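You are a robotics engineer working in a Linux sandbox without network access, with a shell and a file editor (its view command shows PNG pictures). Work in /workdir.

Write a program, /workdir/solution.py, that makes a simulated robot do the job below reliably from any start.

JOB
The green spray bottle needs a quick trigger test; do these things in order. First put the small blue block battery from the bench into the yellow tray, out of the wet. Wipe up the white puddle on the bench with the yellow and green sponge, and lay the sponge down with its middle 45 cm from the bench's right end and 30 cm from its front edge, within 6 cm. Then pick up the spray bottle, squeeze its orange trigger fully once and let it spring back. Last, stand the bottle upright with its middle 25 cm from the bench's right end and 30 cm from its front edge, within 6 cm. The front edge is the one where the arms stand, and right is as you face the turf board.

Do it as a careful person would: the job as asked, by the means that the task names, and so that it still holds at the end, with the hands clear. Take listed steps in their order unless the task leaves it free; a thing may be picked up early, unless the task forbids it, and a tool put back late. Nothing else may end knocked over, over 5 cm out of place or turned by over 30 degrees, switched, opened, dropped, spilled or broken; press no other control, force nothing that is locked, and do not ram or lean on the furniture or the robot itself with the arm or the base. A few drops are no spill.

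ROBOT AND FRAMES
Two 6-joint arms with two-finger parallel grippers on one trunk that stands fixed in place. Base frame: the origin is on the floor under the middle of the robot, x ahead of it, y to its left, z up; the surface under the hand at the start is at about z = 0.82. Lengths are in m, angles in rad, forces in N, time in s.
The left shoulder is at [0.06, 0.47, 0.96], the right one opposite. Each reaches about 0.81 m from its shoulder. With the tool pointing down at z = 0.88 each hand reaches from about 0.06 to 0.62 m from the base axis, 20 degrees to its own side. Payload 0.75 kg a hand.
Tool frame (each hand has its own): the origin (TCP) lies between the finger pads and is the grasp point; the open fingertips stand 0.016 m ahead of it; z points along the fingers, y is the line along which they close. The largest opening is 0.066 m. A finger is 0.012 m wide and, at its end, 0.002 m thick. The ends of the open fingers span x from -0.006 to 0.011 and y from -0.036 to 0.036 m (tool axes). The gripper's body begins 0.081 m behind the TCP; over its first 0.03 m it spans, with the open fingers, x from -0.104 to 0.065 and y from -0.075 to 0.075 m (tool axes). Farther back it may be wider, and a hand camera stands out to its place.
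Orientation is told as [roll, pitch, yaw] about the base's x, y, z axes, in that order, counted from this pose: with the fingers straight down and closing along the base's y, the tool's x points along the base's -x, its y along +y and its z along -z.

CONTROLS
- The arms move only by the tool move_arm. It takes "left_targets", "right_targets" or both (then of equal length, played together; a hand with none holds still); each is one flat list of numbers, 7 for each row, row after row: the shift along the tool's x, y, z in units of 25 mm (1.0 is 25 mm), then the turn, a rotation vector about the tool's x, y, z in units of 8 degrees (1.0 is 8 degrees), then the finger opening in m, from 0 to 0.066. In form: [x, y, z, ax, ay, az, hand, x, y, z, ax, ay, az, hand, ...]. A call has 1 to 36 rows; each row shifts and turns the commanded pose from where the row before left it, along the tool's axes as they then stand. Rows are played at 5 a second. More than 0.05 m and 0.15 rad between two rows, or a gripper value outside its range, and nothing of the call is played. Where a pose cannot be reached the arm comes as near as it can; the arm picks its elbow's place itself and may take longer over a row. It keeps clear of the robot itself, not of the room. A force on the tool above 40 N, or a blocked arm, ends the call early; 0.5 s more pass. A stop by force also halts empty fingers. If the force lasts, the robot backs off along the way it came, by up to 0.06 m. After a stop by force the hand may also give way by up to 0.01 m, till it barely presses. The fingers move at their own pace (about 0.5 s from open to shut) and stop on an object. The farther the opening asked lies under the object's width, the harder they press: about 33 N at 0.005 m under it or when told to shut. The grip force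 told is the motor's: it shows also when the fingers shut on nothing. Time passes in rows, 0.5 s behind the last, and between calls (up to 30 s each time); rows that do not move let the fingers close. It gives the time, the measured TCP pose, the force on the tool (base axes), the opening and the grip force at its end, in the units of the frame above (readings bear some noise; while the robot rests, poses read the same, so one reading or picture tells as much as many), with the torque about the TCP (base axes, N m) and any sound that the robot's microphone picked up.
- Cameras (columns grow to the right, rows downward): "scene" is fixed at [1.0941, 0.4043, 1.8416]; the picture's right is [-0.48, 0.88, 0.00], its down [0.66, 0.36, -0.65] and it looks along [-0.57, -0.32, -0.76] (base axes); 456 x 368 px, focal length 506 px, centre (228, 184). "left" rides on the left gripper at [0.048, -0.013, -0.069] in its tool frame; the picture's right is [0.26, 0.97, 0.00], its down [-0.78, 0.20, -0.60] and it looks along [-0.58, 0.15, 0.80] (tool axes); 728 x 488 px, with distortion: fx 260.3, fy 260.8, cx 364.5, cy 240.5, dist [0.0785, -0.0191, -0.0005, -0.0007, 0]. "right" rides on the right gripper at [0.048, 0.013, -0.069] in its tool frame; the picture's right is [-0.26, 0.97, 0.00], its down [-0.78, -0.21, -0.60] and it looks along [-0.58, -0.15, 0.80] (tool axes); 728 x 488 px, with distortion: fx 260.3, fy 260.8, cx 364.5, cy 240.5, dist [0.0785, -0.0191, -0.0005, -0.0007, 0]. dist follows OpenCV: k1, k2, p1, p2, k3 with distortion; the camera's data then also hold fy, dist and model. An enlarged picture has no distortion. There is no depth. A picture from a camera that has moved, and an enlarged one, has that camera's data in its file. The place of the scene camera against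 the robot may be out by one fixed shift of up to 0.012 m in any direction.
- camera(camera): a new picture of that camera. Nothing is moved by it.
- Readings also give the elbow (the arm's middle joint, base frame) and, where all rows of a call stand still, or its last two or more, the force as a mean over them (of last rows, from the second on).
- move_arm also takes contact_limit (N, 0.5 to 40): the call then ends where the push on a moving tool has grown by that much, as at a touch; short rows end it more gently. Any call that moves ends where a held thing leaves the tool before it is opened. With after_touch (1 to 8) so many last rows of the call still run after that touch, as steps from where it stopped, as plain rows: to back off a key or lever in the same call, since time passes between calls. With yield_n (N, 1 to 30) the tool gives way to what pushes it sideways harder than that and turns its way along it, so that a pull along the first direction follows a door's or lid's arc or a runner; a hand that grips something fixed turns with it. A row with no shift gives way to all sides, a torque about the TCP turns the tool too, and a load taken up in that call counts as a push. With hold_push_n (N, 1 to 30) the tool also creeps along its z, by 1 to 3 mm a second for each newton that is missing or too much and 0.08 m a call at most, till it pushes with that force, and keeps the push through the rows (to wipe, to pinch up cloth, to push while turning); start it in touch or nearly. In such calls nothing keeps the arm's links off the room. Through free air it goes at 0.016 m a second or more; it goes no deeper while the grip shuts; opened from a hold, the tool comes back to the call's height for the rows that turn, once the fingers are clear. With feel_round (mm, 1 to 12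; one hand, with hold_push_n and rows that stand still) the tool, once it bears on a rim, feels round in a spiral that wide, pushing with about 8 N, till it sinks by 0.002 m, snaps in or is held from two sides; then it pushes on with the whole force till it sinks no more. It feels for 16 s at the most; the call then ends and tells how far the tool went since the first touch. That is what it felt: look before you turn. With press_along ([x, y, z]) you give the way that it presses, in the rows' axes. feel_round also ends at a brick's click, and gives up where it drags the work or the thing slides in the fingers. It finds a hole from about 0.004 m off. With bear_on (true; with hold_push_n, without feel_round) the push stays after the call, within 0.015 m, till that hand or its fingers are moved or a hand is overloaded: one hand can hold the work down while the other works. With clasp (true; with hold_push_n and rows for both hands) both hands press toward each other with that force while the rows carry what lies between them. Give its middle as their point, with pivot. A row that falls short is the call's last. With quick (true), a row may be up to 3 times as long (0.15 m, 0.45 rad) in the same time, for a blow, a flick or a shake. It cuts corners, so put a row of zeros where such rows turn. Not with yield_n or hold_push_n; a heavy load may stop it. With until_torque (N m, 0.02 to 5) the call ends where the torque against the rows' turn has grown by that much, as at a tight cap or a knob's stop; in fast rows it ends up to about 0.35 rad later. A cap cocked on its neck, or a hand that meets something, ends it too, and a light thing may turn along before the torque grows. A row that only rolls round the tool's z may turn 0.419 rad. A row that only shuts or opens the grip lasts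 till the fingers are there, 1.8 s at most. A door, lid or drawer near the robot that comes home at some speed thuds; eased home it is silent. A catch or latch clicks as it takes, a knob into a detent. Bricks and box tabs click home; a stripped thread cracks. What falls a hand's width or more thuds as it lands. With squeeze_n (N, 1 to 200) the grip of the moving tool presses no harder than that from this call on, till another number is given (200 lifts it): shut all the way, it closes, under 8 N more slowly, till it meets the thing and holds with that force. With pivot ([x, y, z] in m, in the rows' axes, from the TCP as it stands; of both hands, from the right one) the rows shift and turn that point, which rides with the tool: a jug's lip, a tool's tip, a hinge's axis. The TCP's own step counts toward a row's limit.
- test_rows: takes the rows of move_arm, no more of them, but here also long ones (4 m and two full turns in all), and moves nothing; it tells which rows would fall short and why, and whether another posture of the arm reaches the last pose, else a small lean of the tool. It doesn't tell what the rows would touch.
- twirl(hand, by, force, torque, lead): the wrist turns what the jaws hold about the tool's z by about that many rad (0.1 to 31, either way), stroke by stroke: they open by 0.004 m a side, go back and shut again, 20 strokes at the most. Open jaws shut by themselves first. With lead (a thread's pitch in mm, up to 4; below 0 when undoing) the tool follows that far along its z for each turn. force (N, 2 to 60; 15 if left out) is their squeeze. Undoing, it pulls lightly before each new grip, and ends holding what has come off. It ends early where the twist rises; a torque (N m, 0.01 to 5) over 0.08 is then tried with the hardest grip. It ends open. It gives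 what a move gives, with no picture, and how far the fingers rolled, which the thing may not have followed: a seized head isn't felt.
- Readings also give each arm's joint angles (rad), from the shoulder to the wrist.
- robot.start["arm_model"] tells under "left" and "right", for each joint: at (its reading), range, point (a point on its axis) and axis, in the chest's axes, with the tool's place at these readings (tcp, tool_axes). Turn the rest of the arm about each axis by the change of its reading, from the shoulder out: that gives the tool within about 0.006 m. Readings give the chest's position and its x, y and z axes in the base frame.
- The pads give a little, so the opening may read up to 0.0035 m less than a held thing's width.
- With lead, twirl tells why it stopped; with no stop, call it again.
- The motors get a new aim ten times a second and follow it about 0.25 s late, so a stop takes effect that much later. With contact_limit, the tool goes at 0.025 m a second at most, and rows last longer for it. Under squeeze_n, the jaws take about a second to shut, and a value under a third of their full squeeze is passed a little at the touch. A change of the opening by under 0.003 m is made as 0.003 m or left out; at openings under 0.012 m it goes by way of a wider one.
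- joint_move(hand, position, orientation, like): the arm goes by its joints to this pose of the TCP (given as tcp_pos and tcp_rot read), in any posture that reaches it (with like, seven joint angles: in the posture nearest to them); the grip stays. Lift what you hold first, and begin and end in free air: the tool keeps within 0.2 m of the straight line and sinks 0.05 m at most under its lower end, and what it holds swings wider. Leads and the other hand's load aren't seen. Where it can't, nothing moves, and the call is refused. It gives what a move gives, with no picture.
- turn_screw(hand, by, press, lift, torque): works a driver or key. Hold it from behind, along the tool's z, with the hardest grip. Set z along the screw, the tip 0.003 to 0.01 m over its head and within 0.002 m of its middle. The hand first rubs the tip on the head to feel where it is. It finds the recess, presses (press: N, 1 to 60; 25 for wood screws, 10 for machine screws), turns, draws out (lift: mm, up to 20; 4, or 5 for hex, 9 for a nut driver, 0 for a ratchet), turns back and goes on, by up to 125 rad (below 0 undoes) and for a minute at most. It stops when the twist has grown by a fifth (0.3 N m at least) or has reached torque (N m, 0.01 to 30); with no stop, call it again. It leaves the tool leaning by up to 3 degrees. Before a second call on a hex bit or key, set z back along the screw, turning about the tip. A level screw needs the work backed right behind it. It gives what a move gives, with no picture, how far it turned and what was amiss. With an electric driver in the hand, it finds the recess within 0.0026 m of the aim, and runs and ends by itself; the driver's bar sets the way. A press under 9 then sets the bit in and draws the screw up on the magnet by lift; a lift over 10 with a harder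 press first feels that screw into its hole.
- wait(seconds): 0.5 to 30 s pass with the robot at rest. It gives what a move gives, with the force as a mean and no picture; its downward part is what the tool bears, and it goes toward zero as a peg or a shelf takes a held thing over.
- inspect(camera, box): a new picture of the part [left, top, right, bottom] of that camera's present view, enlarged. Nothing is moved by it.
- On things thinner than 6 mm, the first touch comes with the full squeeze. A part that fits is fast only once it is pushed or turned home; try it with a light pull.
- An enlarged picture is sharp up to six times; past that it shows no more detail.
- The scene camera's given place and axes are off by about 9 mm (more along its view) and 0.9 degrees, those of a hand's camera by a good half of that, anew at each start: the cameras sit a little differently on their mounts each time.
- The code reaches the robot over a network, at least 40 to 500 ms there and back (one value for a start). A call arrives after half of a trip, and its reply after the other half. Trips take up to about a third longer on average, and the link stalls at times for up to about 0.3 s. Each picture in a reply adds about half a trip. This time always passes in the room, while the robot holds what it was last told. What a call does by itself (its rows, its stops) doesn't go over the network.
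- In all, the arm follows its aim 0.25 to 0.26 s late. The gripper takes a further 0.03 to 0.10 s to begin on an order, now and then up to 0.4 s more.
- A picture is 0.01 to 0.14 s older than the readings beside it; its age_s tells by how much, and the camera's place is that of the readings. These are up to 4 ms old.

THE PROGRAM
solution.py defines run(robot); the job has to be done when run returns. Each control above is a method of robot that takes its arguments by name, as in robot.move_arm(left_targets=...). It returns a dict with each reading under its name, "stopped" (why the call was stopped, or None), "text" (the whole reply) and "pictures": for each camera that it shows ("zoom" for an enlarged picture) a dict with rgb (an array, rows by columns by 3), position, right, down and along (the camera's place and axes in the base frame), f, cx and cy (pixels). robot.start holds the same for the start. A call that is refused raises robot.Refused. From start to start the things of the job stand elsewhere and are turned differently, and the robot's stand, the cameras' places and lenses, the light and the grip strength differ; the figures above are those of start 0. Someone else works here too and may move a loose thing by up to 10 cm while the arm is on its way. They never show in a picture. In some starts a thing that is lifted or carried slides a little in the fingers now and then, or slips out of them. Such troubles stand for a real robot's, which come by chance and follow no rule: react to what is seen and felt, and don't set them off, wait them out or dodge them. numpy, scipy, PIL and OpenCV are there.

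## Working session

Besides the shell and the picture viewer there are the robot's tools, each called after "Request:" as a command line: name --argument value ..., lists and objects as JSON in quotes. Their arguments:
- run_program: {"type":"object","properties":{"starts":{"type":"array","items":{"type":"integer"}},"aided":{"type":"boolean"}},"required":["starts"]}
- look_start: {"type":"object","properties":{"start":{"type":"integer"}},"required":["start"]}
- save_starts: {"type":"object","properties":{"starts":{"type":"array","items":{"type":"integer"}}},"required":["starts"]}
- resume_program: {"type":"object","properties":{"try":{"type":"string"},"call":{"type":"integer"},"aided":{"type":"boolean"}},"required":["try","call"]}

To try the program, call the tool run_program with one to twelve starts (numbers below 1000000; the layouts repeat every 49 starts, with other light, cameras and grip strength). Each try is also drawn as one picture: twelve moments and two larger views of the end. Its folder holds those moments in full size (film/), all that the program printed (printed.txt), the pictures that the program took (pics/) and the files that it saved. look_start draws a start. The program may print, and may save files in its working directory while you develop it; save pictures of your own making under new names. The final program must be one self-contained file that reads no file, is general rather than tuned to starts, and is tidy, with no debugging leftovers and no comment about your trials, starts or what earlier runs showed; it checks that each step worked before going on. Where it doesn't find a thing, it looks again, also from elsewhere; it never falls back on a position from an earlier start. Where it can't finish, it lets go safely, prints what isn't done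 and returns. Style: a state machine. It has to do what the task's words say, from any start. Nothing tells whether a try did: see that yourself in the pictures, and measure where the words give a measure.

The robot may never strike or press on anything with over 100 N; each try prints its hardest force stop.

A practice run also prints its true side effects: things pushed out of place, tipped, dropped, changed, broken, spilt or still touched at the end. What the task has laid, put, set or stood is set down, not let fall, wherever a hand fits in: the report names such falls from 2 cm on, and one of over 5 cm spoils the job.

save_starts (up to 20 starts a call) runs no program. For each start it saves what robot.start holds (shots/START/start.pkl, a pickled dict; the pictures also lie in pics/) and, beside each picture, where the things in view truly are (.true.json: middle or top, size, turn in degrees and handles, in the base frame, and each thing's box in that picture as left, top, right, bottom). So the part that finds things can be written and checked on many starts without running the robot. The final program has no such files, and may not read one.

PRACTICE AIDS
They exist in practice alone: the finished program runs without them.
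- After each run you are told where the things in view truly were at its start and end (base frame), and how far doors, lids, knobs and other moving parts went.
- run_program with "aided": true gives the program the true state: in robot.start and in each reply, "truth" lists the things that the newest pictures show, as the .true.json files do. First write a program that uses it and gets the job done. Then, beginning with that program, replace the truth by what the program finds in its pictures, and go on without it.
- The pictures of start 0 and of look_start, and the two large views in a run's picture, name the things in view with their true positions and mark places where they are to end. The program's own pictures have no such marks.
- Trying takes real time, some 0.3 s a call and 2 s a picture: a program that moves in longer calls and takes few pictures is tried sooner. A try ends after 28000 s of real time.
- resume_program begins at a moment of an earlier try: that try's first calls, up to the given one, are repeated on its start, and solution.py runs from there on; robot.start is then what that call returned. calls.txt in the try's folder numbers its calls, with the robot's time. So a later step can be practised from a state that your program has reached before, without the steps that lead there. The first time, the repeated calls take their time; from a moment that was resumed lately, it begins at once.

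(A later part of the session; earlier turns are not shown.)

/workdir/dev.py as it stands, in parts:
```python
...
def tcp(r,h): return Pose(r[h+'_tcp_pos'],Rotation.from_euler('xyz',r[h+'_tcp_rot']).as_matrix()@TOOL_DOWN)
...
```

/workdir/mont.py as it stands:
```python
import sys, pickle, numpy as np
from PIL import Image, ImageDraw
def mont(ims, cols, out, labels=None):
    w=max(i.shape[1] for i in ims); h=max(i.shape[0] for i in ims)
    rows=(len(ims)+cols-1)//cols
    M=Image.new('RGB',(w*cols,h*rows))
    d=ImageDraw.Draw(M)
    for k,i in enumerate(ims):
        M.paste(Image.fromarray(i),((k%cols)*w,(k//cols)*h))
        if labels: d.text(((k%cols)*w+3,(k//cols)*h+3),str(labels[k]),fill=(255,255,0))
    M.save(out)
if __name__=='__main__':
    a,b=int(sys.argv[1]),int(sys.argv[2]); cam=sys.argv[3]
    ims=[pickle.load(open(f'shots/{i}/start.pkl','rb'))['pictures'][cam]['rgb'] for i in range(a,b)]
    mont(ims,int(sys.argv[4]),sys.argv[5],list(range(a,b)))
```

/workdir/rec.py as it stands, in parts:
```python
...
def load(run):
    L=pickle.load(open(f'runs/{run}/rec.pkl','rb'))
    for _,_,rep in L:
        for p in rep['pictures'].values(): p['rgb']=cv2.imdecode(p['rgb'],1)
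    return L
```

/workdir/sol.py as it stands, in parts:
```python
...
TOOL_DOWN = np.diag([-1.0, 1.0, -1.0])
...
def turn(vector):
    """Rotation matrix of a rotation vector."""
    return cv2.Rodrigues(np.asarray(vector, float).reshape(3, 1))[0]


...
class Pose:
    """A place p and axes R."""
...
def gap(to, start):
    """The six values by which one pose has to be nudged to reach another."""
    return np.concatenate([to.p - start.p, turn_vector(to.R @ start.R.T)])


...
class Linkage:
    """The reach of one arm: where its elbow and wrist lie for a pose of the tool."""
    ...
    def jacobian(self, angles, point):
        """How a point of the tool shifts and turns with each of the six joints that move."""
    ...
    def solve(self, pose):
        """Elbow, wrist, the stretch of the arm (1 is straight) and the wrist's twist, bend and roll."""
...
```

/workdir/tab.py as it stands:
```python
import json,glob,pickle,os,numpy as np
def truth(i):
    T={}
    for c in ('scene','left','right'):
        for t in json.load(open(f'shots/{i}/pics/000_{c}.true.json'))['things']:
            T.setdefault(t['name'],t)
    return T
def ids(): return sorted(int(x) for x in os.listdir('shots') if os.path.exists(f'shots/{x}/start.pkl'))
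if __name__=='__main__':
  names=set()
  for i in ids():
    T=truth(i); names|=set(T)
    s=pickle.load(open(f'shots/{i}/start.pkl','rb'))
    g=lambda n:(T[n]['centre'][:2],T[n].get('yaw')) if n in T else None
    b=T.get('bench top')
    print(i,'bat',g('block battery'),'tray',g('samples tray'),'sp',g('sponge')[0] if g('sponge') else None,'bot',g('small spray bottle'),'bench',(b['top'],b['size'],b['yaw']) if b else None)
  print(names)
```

View /workdir/runs/016_start6/film.png

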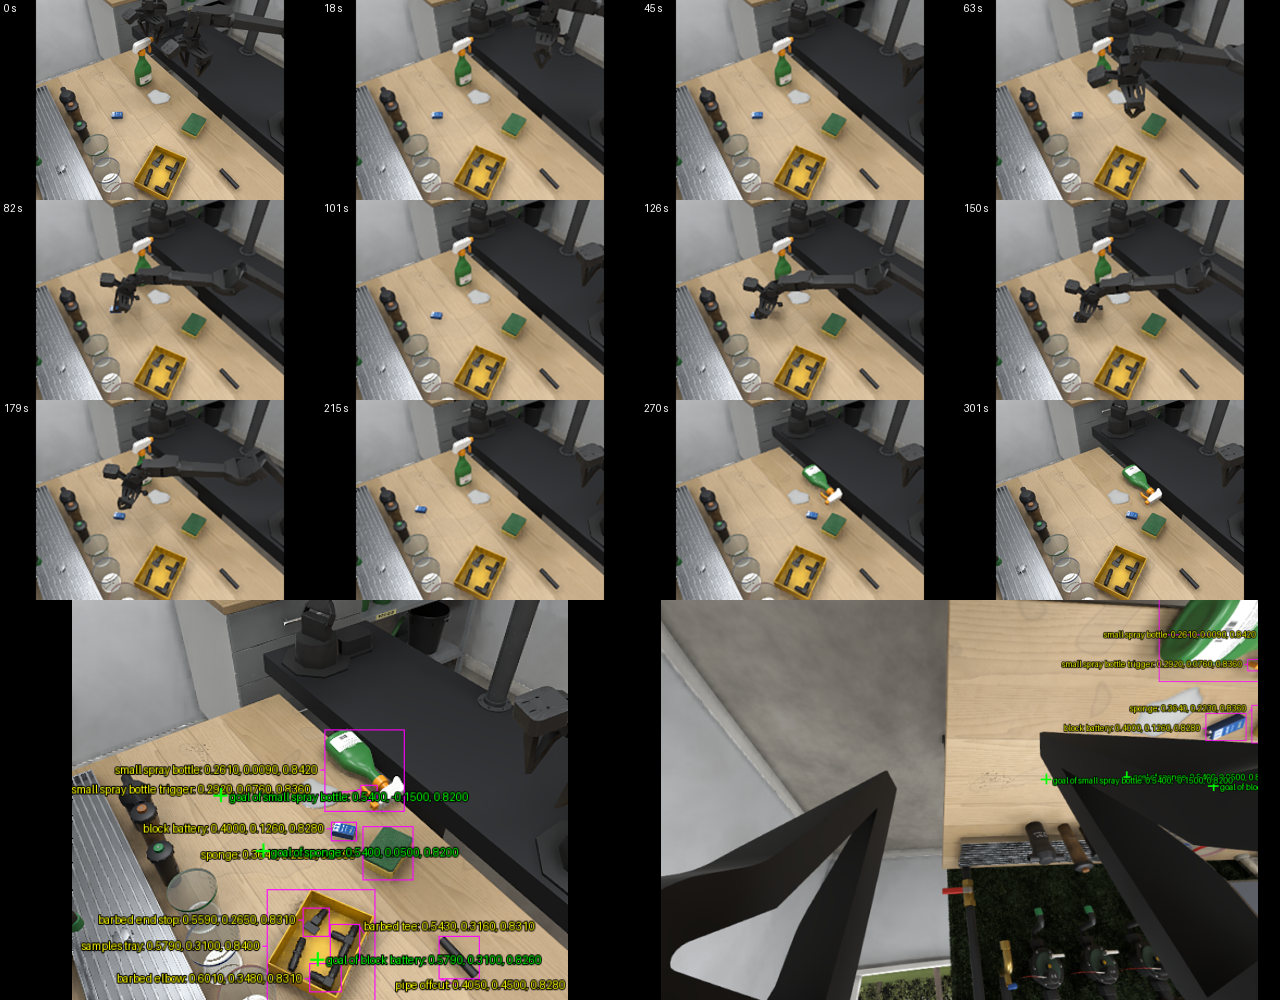

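```bash
cd /workdir && cat > t19.py <<'EOF'
from dev import *
import glob
def lags(d):
    L=pickle.load(open(d+'/rec.pkl','rb')); s=L[0][2]
    chest=Pose(s['chest position'],np.array(s['chest axes']).T)
    lk={h:Linkage(s['arm_model'][h],chest) for h in('left','right')}
    aim={h:tcp(s,h) for h in lk}; out=[]
    for n,(name,kw,rep) in enumerate(L):
        if name=='joint_move':
            aim[kw['hand']]=Pose(kw['position'],Rotation.from_euler('xyz',kw['orientation']).as_matrix()@TOOL_DOWN); continue
        if name!='move_arm': continue
        h='left' if 'left_targets' in kw else 'right'
        for r in np.reshape(kw[h+'_targets'],(-1,7)): aim[h]=aim[h]*Pose(r[:3]*.025,turn(r[3:6]*np.radians(8)))
        rd=tcp(rep,h)
        if rep['stopped'] or 'out of reach' in rep['text']: aim[h]=rd; continue
        q=rep[h+'_joint angles']; J=lk[h].jacobian(q,rd.p)
        out.append((n,h,np.array(q),np.linalg.solve(J,gap(aim[h],rd)),-J.T@np.r_[rep[h+'_ft_force'],rep[h+'_ft_torque']],rd,aim[h],rep))
    return out
if __name__=='__main__':
  for d in sorted(glob.glob('runs/01[5-9]*')):
    o=lags(d)
    for h in ('left','right'):
        A=np.array([r[3] for r in o if r[1]==h and abs(r[2][5])>.3]); T=np.array([r[4] for r in o if r[1]==h and abs(r[2][5])>.3])
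        s=''
        for j in (0,1,2,4):
            k,b=np.polyfit(A[:,j],T[:,j],1); res=np.std(T[:,j]-k*A[:,j]-b)
            s+=f' | j{j} k{k:.0f} b{b:.2f} r{res:.2f} T[{np.percentile(T[:,j],5):.1f},{np.percentile(T[:,j],95):.1f}]'
        print(d[5:],h[0],s)
  for r in lags('runs/016_start6'):
    if 120<r[0]<139: print(r[0],r[2][[1,3]],'lag',(1000*r[3]).round(),'tau',r[4].round(1),'aim',r[6].p,'read',r[5].p)
EOF
python3 t19.py
```

```text
015_start4 l  | j0 k66 b0.13 r0.64 T[-0.9,1.4] | j1 k83 b0.36 r2.02 T[-4.7,3.8] | j2 k220 b-0.31 r2.65 T[-5.6,4.7] | j4 k10 b-0.43 r2.13 T[-3.8,3.4]
015_start4 r  | j0 k14 b-0.07 r0.47 T[-0.7,0.9] | j1 k43 b-1.11 r2.71 T[-5.8,2.0] | j2 k415 b0.24 r2.93 T[-9.1,5.7] | j4 k-107 b-0.37 r3.17 T[-5.0,4.8]
016_start0 l  | j0 k64 b0.16 r0.80 T[-1.0,1.6] | j1 k77 b0.79 r2.19 T[-4.7,4.7] | j2 k199 b-0.53 r2.97 T[-6.0,5.2] | j4 k-36 b-0.22 r2.26 T[-4.6,3.4]
016_start0 r  | j0 k50 b-0.03 r0.73 T[-1.1,1.3] | j1 k39 b-0.89 r2.68 T[-6.3,2.8] | j2 k315 b1.11 r3.46 T[-7.0,5.2] | j4 k-81 b0.31 r3.28 T[-5.3,4.5]
016_start1 l  | j0 k3 b-0.21 r0.74 T[-1.8,0.7] | j1 k93 b0.38 r1.94 T[-3.8,5.0] | j2 k271 b-0.54 r2.09 T[-5.4,3.5] | j4 k-11 b-0.92 r1.94 T[-3.5,2.1]
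016_start1 r  | j0 k-13 b0.28 r0.31 T[-0.2,0.8] | j1 k-87 b-0.86 r1.37 T[-3.7,0.6] | j2 k449 b0.42 r2.54 T[-6.8,4.2] | j4 k210 b-2.89 r2.89 T[-5.1,2.7]
016_start2 l  | j0 k97 b-0.05 r0.60 T[-1.1,1.0] | j1 k74 b0.43 r2.35 T[-5.1,4.1] | j2 k348 b0.53 r2.29 T[-6.2,5.2] | j4 k-84 b-0.47 r2.29 T[-4.1,3.2]
016_start2 r  | j0 k13 b0.02 r0.60 T[-1.0,1.2] | j1 k-19 b-2.07 r1.90 T[-4.7,0.5] | j2 k305 b-1.00 r3.62 T[-8.1,6.0] | j4 k-165 b-0.55 r3.48 T[-4.9,5.6]
016_start3 l  | j0 k110 b0.02 r0.61 T[-1.2,1.6] | j1 k100 b0.48 r1.97 T[-4.7,4.8] | j2 k160 b-0.45 r2.61 T[-5.8,4.0] | j4 k-10 b-0.48 r1.87 T[-4.5,2.2]
016_start3 r  | j0 k16 b-0.17 r0.57 T[-1.0,0.5] | j1 k39 b-1.00 r2.37 T[-5.6,2.3] | j2 k365 b0.92 r1.73 T[-7.8,4.2] | j4 k-205 b-0.86 r2.73 T[-5.1,4.3]
016_start5 l  | j0 k4 b0.02 r0.30 T[-0.4,0.5] | j1 k-66 b-0.82 r1.17 T[-3.7,0.6] | j2 k246 b0.17 r3.77 T[-7.0,5.0] | j4 k13 b-0.46 r3.36 T[-5.4,3.5]
016_start5 r  | j0 k7 b-0.22 r0.42 T[-0.9,0.5] | j1 k-46 b-0.49 r0.82 T[-2.8,0.4] | j2 k220 b1.10 r3.49 T[-6.1,4.1] | j4 k92 b-1.47 r3.02 T[-4.6,2.9]
016_start6 l  | j0 k4 b0.11 r0.53 T[-0.6,1.1] | j1 k-4 b-1.14 r2.69 T[-5.2,3.8] | j2 k93 b-1.95 r4.47 T[-7.4,6.1] | j4 k28 b-1.58 r3.58 T[-5.8,5.1]
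016_start6 r  | j0 k6 b-0.32 r0.52 T[-1.3,0.4] | j1 k-8 b-0.79 r1.71 T[-3.4,2.8] | j2 k3 b-0.78 r4.59 T[-6.0,5.7] | j4 k0 b-0.47 r3.62 T[-4.9,5.3]
121 [0.824 0.906] lag [ -4. -29.   2.  -7.  -0.  -8.] tau [-0.9 -1.7 -5.8  0.2 -4.3  0.1] aim [ 0.6065 -0.0906  0.9253] read [ 0.6034 -0.088   0.9072]
123 [1.016 0.733] lag [ -3. -45.  41. -11. -22.  -1.] tau [ 0.   0.6 -1.8 -0.  -2.2 -0. ] aim [ 0.6214 -0.0756  0.8629] read [ 0.6193 -0.0723  0.8461]
125 [1.094 0.597] lag [ -8. -42.  92.  -4. -56. -22.] tau [-0.5  5.  -1.6  0.  -4.2 -0.2] aim [ 0.6282 -0.0761  0.837 ] read [ 0.6276 -0.0678  0.839 ]
126 [1.098 0.597] lag [-10. -92. 101.  -6. -53.  -7.] tau [ 0.5  4.8  7.1 -0.   5.5  0.1] aim [ 0.6348 -0.0748  0.8678] read [ 0.6304 -0.0672  0.8391]
127 [1.096 0.604] lag [  -7. -104.   98.  -11.  -45.   -5.] tau [ 0.4  3.1  6.3 -0.   5.3  0. ] aim [ 0.6373 -0.0757  0.8764] read [ 0.633  -0.0694  0.8388]
128 [1.094 0.604] lag [  -6. -104.   99.   -7.  -50.   -7.] tau [-1.   1.1  2.  -0.2  1.7  0. ] aim [ 0.6373 -0.0757  0.8764] read [ 0.6332 -0.0707  0.839 ]
129 [1.115 0.407] lag [ -7. -93. 125.  -4. -64. -14.] tau [-1.2 -3.5 -5.  -0.2 -4.7 -0. ] aim [ 0.6429 -0.0713  0.9111] read [ 0.6406 -0.0652  0.8902]
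131 [0.998 0.756] lag [  2. -45.  49. -26. -33.  17.] tau [ 0.4 -2.6 -6.3 -0.3 -5.2 -0. ] aim [0.4021 0.1191 0.8636] read [0.4005 0.1202 0.8487]
133 [1.002 0.761] lag [  -1. -102.   77.  -33.  -37.   25.] tau [-1.3  0.3  5.7 -0.1  5.2  0. ] aim [0.4059 0.1247 0.8927] read [0.4015 0.1262 0.8485]
134 [0.991 0.754] lag [  -2. -107.   89.  -27.  -42.   17.] tau [-1.  -0.1  5.6 -0.1  5.5 -0. ] aim [0.4077 0.1253 0.9021] read [0.405  0.1281 0.8588]
135 [0.979 0.752] lag [  -1. -110.   93.  -33.  -40.   24.] tau [-1.3 -0.6  4.6 -0.2  4.8 -0.1] aim [0.4088 0.1253 0.911 ] read [0.406  0.1298 0.8679]
136 [0.965 0.806] lag [ -1. -97.  65. -29. -26.  23.] tau [-1.9  0.2  5.8 -0.2  5.1 -0. ] aim [0.4091 0.1241 0.9056] read [0.4059 0.1261 0.8615]
137 [0.962 0.806] lag [ -1. -94.  63. -29. -28.  20.] tau [-0.7 -0.7  3.7  0.1  3.7  0. ] aim [0.4091 0.1241 0.9056] read [0.4055 0.1261 0.8629]
138 [1.012 0.314] lag [   1. -191.  344.  -34. -173.   32.] tau [ 0.5 -0.6 -2.2  0.1 -3.1 -0. ] aim [0.4106 0.1336 1.0026] read [0.411  0.1405 0.9889]
```

```bash
cd /workdir; ls; wc -l src/*.py harness.py; cat src/10_geometry.py src/40_arm.py
```

```text
body.py
body_bottle.py
body_sponge.py
build.sh
dev.py
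harness.py
lib0.py
m2.py
mont.py
old
pics
pics.py
puddles.pkl
rec.py
runs
shots
sm.sh
sol.py
solution.py
src
start0
t1.py
t10.py
t11.py
t12.py
t13.py
t14.py
t15.py
t16.py
t17.py
t18.py
t19.py
t2.py
t3.py
t4.py
t5.py
t6.py
t7.py
t8.py
t9.py
tab.py
v
  136 src/10_geometry.py
   50 src/20_shapes.py
  383 src/30_vision.py
  210 src/40_arm.py
  124 src/50_plan.py
   91 src/55_bench.py
  198 src/57_grasps.py
  416 src/60_job.py
   26 harness.py
 1634 total
from collections import Counter, namedtuple
from itertools import product

import cv2
import numpy as np
from scipy.spatial.transform import Rotation

BENCH_Z = 0.82
UP = np.array([0.0, 0.0, 1.0])
TOOL_DOWN = np.diag([-1.0, 1.0, -1.0])
OPEN = 0.066


class Setback(Exception):
    """A step did not go as planned."""


# ---------------------------------------------------------------- geometry

def turn(vector):
    """Rotation matrix of a rotation vector."""
    return cv2.Rodrigues(np.asarray(vector, float).reshape(3, 1))[0]


def turn_z(angle):
    return turn([0.0, 0.0, angle])


def turn_vector(matrix):
    return Rotation.from_matrix(matrix).as_rotvec()


def wrap(angle, period=2 * np.pi):
    return (angle + period / 2) % period - period / 2


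def cross(a, b):
    return np.array([a[1] * b[2] - a[2] * b[1], a[2] * b[0] - a[0] * b[2], a[0] * b[1] - a[1] * b[0]])


def heading(angle):
    return np.array([np.cos(angle), np.sin(angle), 0.0])


def tool_axes(azimuth, lean):
    """Fingers down, their tips swung out toward azimuth by lean; the jaws close across."""
    return turn_z(azimuth) @ turn([0.0, -lean, 0.0]) @ TOOL_DOWN


class Pose:
    """A place p and axes R."""

    def __init__(self, p, R):
        self.p, self.R = np.array(p, float), np.array(R, float)

    @staticmethod
    def on_bench(x, y, yaw):
        return Pose([x, y, BENCH_Z], turn_z(yaw))

    def __mul__(self, other):
        return Pose(self.p + self.R @ other.p, self.R @ other.R)

    def __call__(self, points):
        return np.asarray(points) @ self.R.T + self.p

    def inverse(self):
        return Pose(-self.R.T @ self.p, self.R.T)

    def shifted(self, shift):
        return Pose(self.p + shift, self.R)

    def backed(self, distance):
        """This pose drawn back along its own z."""
        return self.shifted(-distance * self.R[:, 2])

    def raised(self, height):
        return self.shifted(height * UP)

    def above(self, distance):
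        """This pose drawn back halfway between its own z and the vertical."""
        way = UP - self.R[:, 2]
        return self.shifted(distance * way / np.linalg.norm(way))

    def moved(self, values):
        """This pose shifted along the bench and turned about the vertical."""
        return Pose(self.p + [values[0], values[1], 0.0], turn_z(values[2]) @ self.R)

    def toward(self, other, share):
        return Pose(self.p + share * (other.p - self.p),
                    self.R @ turn(share * turn_vector(self.R.T @ other.R)))

    def angle_to(self, other):
        return float(np.linalg.norm(turn_vector(self.R.T @ other.R)))

    @property
    def yaw(self):
        return float(np.arctan2(self.R[1, 0], self.R[0, 0]))


def nudged(pose, values):
    """A pose shifted by the first three values and turned about its place by the last three."""
    return Pose(pose.p + values[:3], turn(values[3:6]) @ pose.R)


def gap(to, start):
    """The six values by which one pose has to be nudged to reach another."""
    return np.concatenate([to.p - start.p, turn_vector(to.R @ start.R.T)])


def box(x, y, z):
    return np.array([[a, b, c] for a in x for b in y for c in z], float)


def lattice(x, y, z, step=0.02):
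    """Points that fill a box."""
    return box(*(np.linspace(low, high, int(np.ceil((high - low) / step)) + 1) for low, high in (x, y, z)))


def rounded(length, width, radius, heights, steps=5):
    """Corners of a rectangle with round corners at each of the heights."""
    angles = np.linspace(0, np.pi / 2, steps)
    quarter = [(length / 2 - radius * (1 - np.cos(a)), width / 2 - radius * (1 - np.sin(a))) for a in angles]
    return np.array([[sx * x, sy * y, z] for x, y in quarter for sx in (1, -1) for sy in (1, -1) for z in heights])


def oval(length, width, heights, power=2.0, steps=20):
    angles = np.linspace(0, 2 * np.pi, steps, endpoint=False)
    c, s = np.cos(angles), np.sin(angles)
    x = length / 2 * np.sign(c) * np.abs(c) ** (2 / power)
    y = width / 2 * np.sign(s) * np.abs(s) ** (2 / power)
    return np.array([[a, b, z] for a, b in zip(x, y) for z in heights])


def slab(profile, width):
    """An (x, z) outline drawn out along y."""
    return np.array([[x, y, z] for x, z in profile for y in (-width / 2, width / 2)])


# ---------------------------------------------------------------- arms

class Linkage:
    """The reach of one arm: where its elbow and wrist lie for a pose of the tool."""

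    def __init__(self, model, chest):
        points = chest(model['point'])
        self.shoulder = points[1]
        self.upper = np.linalg.norm(points[3] - points[1])
        self.fore = np.linalg.norm(points[5] - points[3])
        self.hand = np.linalg.norm(chest(model['tcp']) - points[5])
        self.range = np.array(model['range'])
        self.joints = list(zip(points, np.array(model['axis']) @ chest.R.T, model['at']))

    def jacobian(self, angles, point):
        """How a point of the tool shifts and turns with each of the six joints that move."""
        frame, columns = Pose(np.zeros(3), np.eye(3)), []
        for (pivot, axis, zero), angle in zip(self.joints, angles):
            pivot, axis = frame(pivot), frame.R @ axis
            columns.append(np.concatenate([cross(axis, point - pivot), axis]))
            rotation = turn(axis * (angle - zero))
            frame = Pose(pivot - rotation @ pivot, rotation) * frame
        return np.delete(columns, 2, axis=0).T

    def bearing(self, point):
        return float(np.arctan2(point[1] - self.shoulder[1], point[0] - self.shoulder[0]))

    def solve(self, pose):
        """Elbow, wrist, the stretch of the arm (1 is straight) and the wrist's twist, bend and roll."""
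        y, z = pose.R[:, 1], pose.R[:, 2]
        wrist = pose.p - self.hand * z
        span = wrist - self.shoulder
        length = np.linalg.norm(span)
        out = heading(self.bearing(wrist))
        cosine = (self.upper ** 2 + length ** 2 - self.fore ** 2) / (2 * self.upper * length)
        rise = np.arctan2(span[2], span @ out) + np.arccos(np.clip(cosine, -1, 1))
        elbow = self.shoulder + self.upper * (np.cos(rise) * out + np.sin(rise) * UP)
        forearm = (wrist - elbow) / np.linalg.norm(wrist - elbow)
        side = np.array([-out[1], out[0], 0.0])
        below = cross(side, forearm)
        sign = 1.0 if z @ below >= 0 else -1.0
        bend = sign * np.arccos(np.clip(z @ forearm, -1, 1))
        twist = np.arctan2(sign * (z @ side), sign * (z @ below))
        hinge = np.cos(twist) * side - np.sin(twist) * below
        roll = np.arctan2(cross(hinge, y) @ z, hinge @ y)
        return elbow, wrist, length / (self.upper + self.fore), twist, bend, roll

    def slack(self, pose):
        """How far the pose lies within reach, roughly in metres; below zero it is out of reach."""
        _, wrist, stretch, _, bend, roll = self.solve(pose)
        return min((0.985 - stretch) * (self.upper + self.fore),
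                   np.linalg.norm((wrist - self.shoulder)[:2]) - 0.12,
                   0.2 * (self.range[5, 1] - 0.04 - bend), 0.2 * (abs(bend) - 0.2),
                   0.2 * (self.range[6, 1] - 0.06 - abs(roll)))

    def between(self, start, end):
        """The way from one pose to another as a function of 0..1; the wrist turns the way its range allows."""
        def azimuth(pose):
            return np.arctan2(-pose.R[0, 1], pose.R[1, 1])

        swing = wrap(azimuth(end) - azimuth(start))
        rolled = self.solve(end)[5] - self.solve(start)[5]
        if abs(rolled + swing - wrap(self.bearing(end.p) - self.bearing(start.p))) > np.pi:
            swing -= np.sign(swing) * 2 * np.pi
        rest = turn_vector((turn_z(swing) @ start.R).T @ end.R)
        angle = abs(swing) + np.linalg.norm(rest)
        return (lambda share: Pose(start.p + share * (end.p - start.p),
                                   turn_z(share * swing) @ start.R @ turn(share * rest))), angle


class Hand:
    """One hand: what it was told, what it reads, and by how much it truly lies off its readings."""

    def __init__(self, robot, side):
        self.robot, self.side = robot, side
        chest = Pose(robot.start['chest position'], np.array(robot.start['chest axes']).T)
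        self.linkage = Linkage(robot.start['arm_model'][side], chest)
        self.reply = robot.start
        self.aim = self.read
        self.opening = OPEN
        self.mount = self.read.inverse() * View(robot.start['pictures'][side]).camera
        self.mount_found = False
        self.error = np.zeros(6)
        self.wood = None
        # By how much each joint's aim has to lead it against friction, going down and going up in angle.
        self.lead = np.array([[-0.0025, -0.019, -0.007, -0.003, -0.004, -0.004],
                              [0.003, 0.013, 0.007, 0.003, 0.004, 0.004]])

    @property
    def read(self):
        rot = Rotation.from_euler('xyz', self.reply[self.side + '_tcp_rot']).as_matrix()
        return Pose(self.reply[self.side + '_tcp_pos'], rot @ TOOL_DOWN)

    @property
    def width(self):
        return float(self.reply[self.side + '_grip_width'])

    @property
    def holding(self):
        return self.width > 0.01 and self.reply[self.side + '_gripper_force'] > 1.5 and self.opening < self.width + 0.001

    @property
    def pose(self):
        """The best guess at the tool's true pose."""
        return nudged(self.read, self.error)

    def as_read(self, pose):
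        return nudged(pose, -self.error)

    def play(self, aims, **options):
        """Plays one row for each aim."""
        for first in range(0, len(aims), 36):
            rows = []
            for aim in aims[first:first + 36]:
                step = self.aim.inverse() * aim
                rows += [*(step.p / 0.025), *(turn_vector(step.R) / np.radians(8)), self.opening]
                self.aim = aim
            self.aim, aim = self.read, self.aim
            self.reply = self.robot.move_arm(**{self.side + '_targets': [float(x) for x in rows]}, **options)
            self._arrived(aim)

    def _arrived(self, aim):
        stopped = self.reply['stopped'] or ('out of reach' in self.reply['text'] and 'out of reach')
        self.aim = self.read if stopped else aim
        if stopped:
            raise Setback(f'the {self.side} arm stopped: {stopped}')

    def steps(self, start, end, pace):
        way, angle = self.linkage.between(start, end)
        count = max(1, int(np.ceil(max(np.linalg.norm(end.p - start.p) / pace, angle / min(0.13, 8 * pace)))))
        return [way((k + 1) / count) for k in range(count)]

    def move(self, *poses, pace=0.03, **options):
        """Goes through the poses; pace is the length of a row."""
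        aims = [self.aim]
        for pose in poses:
            aims += self.steps(aims[-1], self.as_read(pose), pace)
        self.play(aims[1:], **options)

    def swing(self, pose):
        """Goes to a pose by the joints, which lets the wrist pass through its straight position."""
        wanted = self.as_read(pose)
        like = list(self.reply[self.side + '_joint angles'][:4]) + list(self.linkage.solve(wanted)[3:])
        self.reply = self.robot.joint_move(
            hand=self.side, position=wanted.p.tolist(), like=[float(angle) for angle in like],
            orientation=Rotation.from_matrix(wanted.R @ TOOL_DOWN).as_euler('xyz').tolist())
        self._arrived(wanted)

    def creep(self, pose, pace=0.005, free=True):
        """Goes a short way exactly, each joint aiming ahead by its friction; in free air that is learnt anew."""
        wanted, read = self.as_read(pose), self.read
        jacobian = self.linkage.jacobian(self.reply[self.side + '_joint angles'], read.p)
        inverse = np.linalg.pinv(jacobian, 0.004)
        travel, lag = inverse @ gap(wanted, read), inverse @ gap(self.aim, read)
        way = (travel > 0).astype(int)
        load = np.ones((2, 6))
        load[0, 1] = max(0.6, np.linalg.norm(read.p - self.linkage.shoulder) / 0.44) ** 1.6
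        lead = self.lead * load
        ahead = jacobian @ np.where(np.abs(travel) > 0.001, lead[way, range(6)], np.clip(lag, *lead))
        aims = [read] + self.steps(read, wanted, pace)
        aims.insert(-1, aims[-2].toward(aims[-1], 0.7))
        aims = [nudged(aim, ahead) for aim in aims]
        self.play(self.steps(self.aim, aims[0], 0.04) + aims[1:])
        if free:
            moved, lag = inverse @ gap(self.read, read), inverse @ gap(self.aim, self.read)
            for k in np.flatnonzero(np.abs(travel) > 0.002):
                stuck = moved[k] / travel[k] < 0.3
                seen = (lag[k] + stuck * 0.004 * np.sign(travel[k])) / load[way[k], k]
                self.lead[way[k], k] += 0.6 * np.clip(seen - self.lead[way[k], k], -0.012, 0.012)

    def settle(self, pose, tolerance=0.0013, pace=0.005):
        for _ in range(3):
            self.creep(pose, pace)
            if np.abs(self.pose.p - pose.p).max() < tolerance:
                break

    def touch_down(self, pose):
        """Lowers what is held onto what lies under it, expected at pose, till the hand stays behind its aim."""
        self.settle(pose.raised(0.012), 0.003, 0.008)
        for height in np.arange(0.004, -0.025, -0.005):
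            self.creep(pose.raised(height), 0.004, free=False)
            if self.pose.p[2] - pose.p[2] - height > 0.0045:
                return
        raise Setback('nothing was felt under the hand')

    def grip(self, opening):
        self.opening = float(np.clip(opening, 0.0, OPEN))
        self.play([self.aim] * 3)

    def look(self):
        """A new view from this hand's camera, with the fingers masked out."""
        view = View(self.robot.camera(camera=self.side)['pictures'][self.side], self.wood)
        self.wood = view.wood
        if not self.mount_found:
            self._find_mount(view)
        view.tool, view.mount = self.pose, self.mount
        view.hide(fingers(self.width), self.mount.inverse(), 3)
        return view

    def _find_mount(self, view):
        """Sees from the fingers' outlines where the camera truly sits on the hand."""
        given, seen = self.mount, view.seen
        view.hide(fingers(self.width, [FINGER_ROOT]), given.inverse(), 30)
        fit = fit_edges(view, fingers(self.width, [BLADE]), lambda values: nudged(given, values).inverse(),
                        [0.005] * 6, (35, 25, 16, 10, 6, 4, 4))
        view.seen = seen
        if fit.share > 0.7 and len(fit.edges[0]) > 100:
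            self.mount, self.mount_found = nudged(given, fit.values), True
```

```bash
cd /workdir; cat src/50_plan.py src/57_grasps.py
```

```text
# ---------------------------------------------------------------- planning

def block(pose, low, high):
    """An obstacle: a box between two corners in a pose's frame."""
    low, high = np.array(low, float), np.array(high, float)
    return pose((low + high) / 2), pose.R, (high - low) / 2


def blocks_of(shape, pose):
    return [block(pose, corners.min(axis=0), corners.max(axis=0)) for _, corners in shape]


def points_of(shape):
    return np.vstack([lattice(*zip(corners.min(axis=0), corners.max(axis=0)), 0.035) for _, corners in shape])


def distance(points, blocks):
    """From each point to the nearest block; below zero inside one."""
    middles, axes, halves = (np.array(column) for column in zip(*blocks))
    outside = np.abs((points - middles[:, None]) @ axes) - halves[:, None]
    return (np.linalg.norm(np.maximum(outside, 0), axis=2) + np.minimum(outside.max(axis=2), 0)).min(axis=0)


Choice = namedtuple('Choice', 'cost result')


def cheapest(choices):
    return min(filter(None, choices), key=lambda choice: choice.cost, default=None)


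def both(first, second):
    """The cost of two steps together, if both are possible."""
    return first and second and Choice(first.cost + second.cost, first.result)


class Planner:
    """Finds poses and ways at which one arm, with what it holds, is within reach and clear of the blocks."""

    def __init__(self, hand, blocks, opening, load=()):
        self.hand, self.blocks = hand, blocks
        self.points = np.vstack([GRIPPER_BODY, finger_points(opening), np.reshape(load, (-1, 3))])

    def room(self, pose):
        """The least clearance at a pose; too little reach counts as too little clearance."""
        linkage, read = self.hand.linkage, self.hand.as_read(pose)
        reach = 3 * linkage.slack(read) + 0.012
        if reach < -0.03:
            return reach
        elbow, wrist = linkage.solve(read)[:2]
        arm = np.vstack([np.linspace(pose([0, 0, -0.13]), pose([0, 0, -linkage.hand]), 3), np.linspace(wrist, elbow, 7)])
        points = pose(self.points)
        gaps = distance(np.vstack([arm, points]), self.blocks)
        return min(reach, gaps[:len(arm)].min() - 0.045, gaps[len(arm):].min(),
                   points[:len(GRIPPER_BODY), 2].min() - BENCH_Z)

    def best(self, options, margin=0.012, ample=0.03, then=None):
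        """Of the options (cost, poses, result), the cheapest Choice at whose poses there is room, or None.

        Each millimetre short of ample room adds one to the cost. With then, which plans the step
        that follows from a result, that step has to be possible too, and its cost is added.
        """
        choices = []
        for cost, poses, result in sorted(options, key=lambda option: option[0]):
            if not then and any(choice.cost <= cost for choice in choices):
                break
            room = ample
            for pose in poses:
                room = min(room, self.room(pose)) if room >= margin else room
            if room >= margin:
                choices.append(Choice(cost + 1000 * (ample - room), result))
        if then:
            firsts, choices = sorted(choices, key=lambda choice: choice.cost), []
            for first in firsts:
                if len(choices) > 9 or any(choice.cost <= first.cost for choice in choices):
                    break
                later = then(first.result)
                choices += [Choice(first.cost + later.cost, first.result)] if later else []
        return cheapest(choices)

    def spare(self, path, ends, enough):
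        """By how much a path has more room than it needs; near its ends it may have as little as they do."""
        least = np.inf
        for start, end in zip(path, path[1:]):
            way, angle = self.hand.linkage.between(start, end)
            count = int(max(np.linalg.norm(end.p - start.p) / 0.02, angle / 0.12)) + 1
            for share in np.arange(1, count + 1) / count:
                pose = way(share)
                need = min(0.028, *(room - 0.002 + 0.2 * np.linalg.norm(pose.p - at.p) for at, room in ends))
                least = min(least, self.room(pose) - need)
                if least < enough:
                    return least
        return least

    def route(self, goal):
        """The poses of a short way from where the hand is to the goal."""
        start = self.hand.pose
        paths = [[]]
        for height in (0.03, 0.06, 0.1, 0.15, 0.22):
            level = max(start.p[2], goal.p[2]) + height - 0.03
            firsts = (start.raised(height), start.above(height), start.raised(level - start.p[2]))
            lasts = (goal.raised(height), goal.above(height), goal.raised(level - goal.p[2]))
            paths += [[pose] for pose in firsts + lasts] + [list(pair) for pair in zip(firsts, lasts)]
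        way, random = self.hand.linkage.between(start, goal)[0], np.random.default_rng(0)
        for _ in range(150):
            via = way(random.uniform()).shifted(random.uniform([-0.2, -0.2, 0.0], [0.1, 0.2, 0.2]) * random.uniform())
            paths += [[via], [start.above(0.06), via, goal.above(0.06)]]
        paths = [[start] + path + [goal] for path in paths]
        paths.sort(key=lambda path: np.linalg.norm(np.diff([pose.p for pose in path], axis=0), axis=1).sum())
        ends = [(pose, self.room(pose)) for pose in (start, goal)]
        best, most = None, -0.016
        for path in paths:
            spare = self.spare(path, ends, most)
            if spare > most:
                best, most = path[1:], spare
            if most >= 0:
                break
        if best is None:
            raise Setback(f'the {self.hand.side} arm has no free way')
        return best

    def go(self, goal, pace=0.03):
        self.hand.move(*self.route(goal), pace=pace)


# ---------------------------------------------------------------- grasps
# A grip is the tool's pose in the frame of the thing that it holds.

def battery_grips(azimuths):
    """(cost, grip) of the ways to pinch the battery with the fingertips just above the bench."""
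    for azimuth, skew, lean in product(azimuths, (0, 8, -8, 16, -16), range(0, 50, 5)):
        axes = tool_axes(np.radians(azimuth + skew), np.radians(lean))
        place = -axes @ [0.0025, 0.0, 0.011]
        place[2] = 0.004 - (axes @ FINGERTIP)[2]
        yield 1.2 * abs(skew) + 0.2 * abs(lean - 15) + 0.8 * max(0, lean - 25), Pose(place, axes)


def battery_width(grip):
    return 0.026 if abs(grip.R[1, 1]) > 0.7 else 0.046


def sponge_entry(azimuth, lean, side):
    """The tool's poses on the way round the sponge, which is as wide as the open jaws.

    Rolled a little, the hand sets one finger against the sponge's side and then swings the other down.
    """
    axes = tool_axes(azimuth, lean)
    across = side * axes[:, 1]

    def entry(roll, out, height):
        rolled = turn(cross(across, UP) * np.radians(roll)) @ axes
        tip = height * UP - across * (OPEN / 2 + out)
        return Pose(tip - rolled @ (FINGERTIP - [0, side * OPEN / 2, 0]), rolled)

    return [entry(8, 0.004, height) for height in (0.11, 0.06, 0.038, 0.027)] + [
        entry(8, -0.003, 0.027), entry(7, -0.005, 0.015), entry(0, -0.005, 0.01)]


def bottle_grips():
    """(cost, grip) of the ways to hold the bottle by the sides of its head, clear of the trigger."""
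    for azimuth, lean in product((0, 180), range(-30, 50, 10)):
        grip = Pose([0.0, 0.0, 0.207], tool_axes(np.radians(azimuth), np.radians(lean))).backed(0.008)
        yield 0.1 * azimuth + 0.3 * abs(lean - 30 * np.cos(np.radians(azimuth))), grip


# The other hand comes in from the side: one finger before the trigger's tip, one behind the neck.
PINCH = Pose([0.016, 0.0, 0.1605], tool_axes(-np.pi / 2, np.pi / 2)).backed(0.004)
SQUEEZE_LIFT = 0.06


def load_of(name, grip):
    """Points of a held thing in the tool's frame."""
    return grip.inverse()(points_of(KINDS[name].shape))


def resting(name, pose, level):
    """A pose raised or lowered till the thing's lowest corner is at a level."""
    return pose.raised(level - min(pose(corners)[:, 2].min() for _, corners in KINDS[name].shape))


def strain(hand, pose):
    """The cost of a wrist that is turned away from the line of the arm."""
    return 4 * wrap(np.arctan2(-pose.R[0, 1], pose.R[1, 1]) - hand.linkage.bearing(pose.p)) ** 2


def spots_near(point, reach, step):
    """(cost, x, y) of the spots round a point; each millimetre off it costs one."""
    offsets = np.arange(-reach, reach + step / 2, step)
    return [(1000 * np.hypot(x, y), point[0] + x, point[1] + y)
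            for x, y in product(offsets, offsets) if np.hypot(x, y) < reach + 0.001]


def plan_battery(bench, hand, then):
    """The grip for picking the battery up that also serves the step which then(grip) plans, or None."""
    battery, choices = bench.things['battery'], []
    for extra, azimuths, opening in ((0, (0, 180), 0.05), (25, (90, -90), OPEN)):
        options = [(extra + cost + strain(hand, battery * grip), [battery * grip, (battery * grip).above(0.08)], grip)
                   for cost, grip in battery_grips(azimuths)]
        choices.append(Planner(hand, bench.blocks(['battery']), opening).best(options, 0.004, then=then))
    return cheapest(choices)


def plan_tray(bench, hand, grip):
    """The tool's pose, in the tray's frame, at which the battery lies among the fittings and the jaws can open."""
    tray, width, options = bench.things['tray'], battery_width(grip), []
    tips = grip(finger_points(width + 0.01))
    footprint = np.vstack([lattice((-0.024, 0.024), (-0.013, 0.013), (0, 0), 0.007), tips[tips[:, 2] < 0.022]])
    spots = level_grid((-0.036, 0.037), (-0.027, 0.028), 0.003, 0.0).reshape(-1, 3)
    lean = np.arccos(-grip.R[2, 2])
    for yaw in np.radians(np.arange(0, 360, 15)):
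        room = bench.room_in_tray(spots[:, None] + footprint @ turn_z(yaw).T)
        costs = (5000 * np.maximum(0.007 - room.min(axis=1), 0) + 300 * np.mean(room < 0.002, axis=1)
                 + 200 * np.linalg.norm(spots, axis=1))
        for k, tilt in product(np.argsort(costs)[:40:4], np.radians([0, 10, 20, 30])):
            if tilt < lean + 0.1:
                battery = Pose(spots[k], turn_z(yaw) @ turn(tilt * grip.R[:, 1]))
                pose = resting('battery', battery.shifted(battery.R @ UP * -0.008), TRAY_FLOOR) * grip
                options.append((costs[k] + 40 * tilt + 80 * tilt ** 2 + strain(hand, tray * pose),
                                [tray * pose, (tray * pose).raised(0.08)], pose))
    planner = Planner(hand, bench.blocks(['battery']), width + 0.01, load_of('battery', grip))
    return planner.best(options, 0.007, 0.018)


def plan_placing(bench, hand, name, grip, spots, turn_cost=lambda yaw: 0.0):
    """The pose in which a held thing is best set down at one of the spots, or None; the battery stays dry."""
    options = []
    for (cost, x, y), yaw in product(spots, np.radians(np.arange(-180, 180, 15))):
        thing = Pose.on_bench(x, y, yaw)
        tool = thing * grip
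        if x > bench.front + 0.06 and y > bench.right + 0.06:
            options.append((cost + strain(hand, tool) + turn_cost(yaw), [tool, tool.raised(0.04), tool.above(0.07)], thing))
    blocks = bench.blocks([name])
    if name == 'battery' and len(bench.wet):
        blocks.append(block(WORLD, bench.wet.min(axis=0), bench.wet.max(axis=0)))
    return Planner(hand, blocks, OPEN, load_of(name, grip)).best(options)


def plan_goal(bench, hand, name, grip):
    return plan_placing(bench, hand, name, grip, spots_near(bench.goal(name), 0.03, 0.015))


def plan_strokes(bench, hand, grip):
    """The sponge's poses along strokes that come in from dry bench and pass over all that is wet, or None."""
    options = []
    for yaw, margin in product(np.radians(np.arange(-180, 180, 10)), (0.02, 0.012, 0.005, -0.002)):
        frame = Pose(bench.wet.mean(axis=0), turn_z(yaw))
        wet = frame.inverse()(bench.wet)[:, :2]
        hull = cv2.convexHull(wet.astype(np.float32))[:, 0]
        inset = np.array([0.045, 0.03]) - margin
        angles = np.radians(np.arange(0, 360, 45))
        loop = []
        for way in np.column_stack([np.cos(angles), np.sin(angles)]):
            corner = inset * np.sign(np.round(way, 3)) * (0.85 if abs(way[0] * way[1]) > 0.1 else 1.0)
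            loop.append(way * max(0.004, (hull @ way).max() - corner @ way))
        for first in range(0, 8, 2):
            lead_in = loop[first] + 0.055 * loop[first] / np.linalg.norm(loop[first])
            path = [lead_in] + list(np.roll(loop, 4 - first, axis=0)) + [loop[first - 4], loop[first]]
            poses = [frame * Pose([*point, 0.0], np.eye(3)) for point in path]
            overhang = max(0.0, bench.front + 0.045 - poses[0].p[0])
            options.append((1500 * (0.02 - margin) + 1000 * overhang + 5 * (first % 4 == 0) + strain(hand, frame * grip),
                            [pose * grip for pose in poses[:9] + [poses[0].raised(0.05)]], poses))
    return Planner(hand, bench.blocks(['sponge']), 0.046, load_of('sponge', grip)).best(options, 0.004, 0.025)


def plan_sponge(bench, hand, then):
    """The entry for picking the sponge up that also serves the steps which then(grip) plans, or None."""
    sponge, options = bench.things['sponge'], []
    for azimuth, lean, side in product((0, np.pi), np.radians(np.arange(15, 45, 5)), (1, -1)):
        entry = sponge_entry(azimuth, lean, side)
        poses = [sponge * pose for pose in entry]
        options.append((60 * abs(lean - np.radians(28)) + strain(hand, poses[0]), poses, entry))
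    return Planner(hand, bench.blocks(['sponge']), OPEN).best(options, 0.006, then=lambda entry: then(entry[-1]))


def plan_squeeze(bench, holder, pincher, grip):
    """The pose in which the lifted bottle is held out to the other hand, its nozzle toward the turf, or None."""
    options = []
    reach = Planner(pincher, bench.blocks(['bottle']), OPEN)
    for (cost, x, y), yaw in product(spots_near((0.37, -0.12), 0.06, 0.03), np.radians([20, 10, 30, 0])):
        bottle = Pose.on_bench(x, y, yaw).raised(SQUEEZE_LIFT)
        if min(reach.room((bottle * PINCH).backed(back)) for back in (0.0, 0.14)) > 0.025:
            cost = 0.2 * cost + 30 * abs(yaw - np.radians(20)) + 1000 * max(0.0, bench.front + 0.09 - x)
            options.append((cost, [bottle * grip, bottle.raised(0.025 - SQUEEZE_LIFT) * grip], bottle))
    return Planner(holder, bench.blocks(['bottle']), 0.024, load_of('bottle', grip)).best(options)


def plan_bottle(bench, hand, then):
    """The grip for picking the bottle up that also serves the steps which then(grip) plans, or None."""
    options = []
    for cost, grip in bottle_grips():
        tool = bench.things['bottle'] * grip
        options.append((cost + strain(hand, tool), [tool, tool.raised(0.03), tool.backed(0.07)], grip))
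    return Planner(hand, bench.blocks(['bottle']), OPEN).best(options, then=then)


def plan_aside(bench, hand, grip):
    """Where the bottle is out of the way, turned so that it can be taken from behind."""
    spot = (bench.front + 0.17, bench.right + 0.11)
    ahead = hand.linkage.bearing(spot)
    return plan_placing(bench, hand, 'bottle', grip, [(0.3 * cost, x, y) for cost, x, y in spots_near(spot, 0.05, 0.025)],
                        lambda yaw: 25 * abs(wrap(yaw - ahead)))


def plan_relay(bench, giver, taker, name, grip):
    """Where one hand can lay a thing so that it lies nearer to the other."""
    spots = product(bench.front + np.arange(0.1, 0.33, 0.03), np.arange(-0.09, 0.16, 0.03))
    facing = taker.linkage.bearing((0.45, 0.0))
    return plan_placing(bench, giver, name, grip,
                        [(500 * max(0.0, np.hypot(*(spot - taker.linkage.shoulder[:2])) - 0.58), *spot) for spot in spots],
                        lambda yaw: 15 * abs(wrap(yaw - facing, np.pi)))


def plan_lookout(bench, hand, point, distance):
    """A pose from which a hand's camera sees a point on the bench clear of the fingers, or None."""
    options = []
    for lean, swerve, scale in product((0, 12, 24, 36), (0, 25, -25, 50, -50), (1.0, 0.9, 1.15, 0.75, 1.3)):
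        axes = tool_axes(hand.linkage.bearing(point) + np.radians(swerve), np.radians(lean))
        camera = np.array([point[0], point[1], BENCH_Z]) - scale * distance * axes @ [-0.24, 0.0, 0.97]
        pose = Pose(camera - axes @ hand.mount.p, axes)
        options.append((0.5 * lean + 0.1 * abs(swerve) + 60 * abs(scale - 1), [pose], pose))
    return Planner(hand, bench.blocks(), OPEN).best(options, 0.025, 0.04)
```

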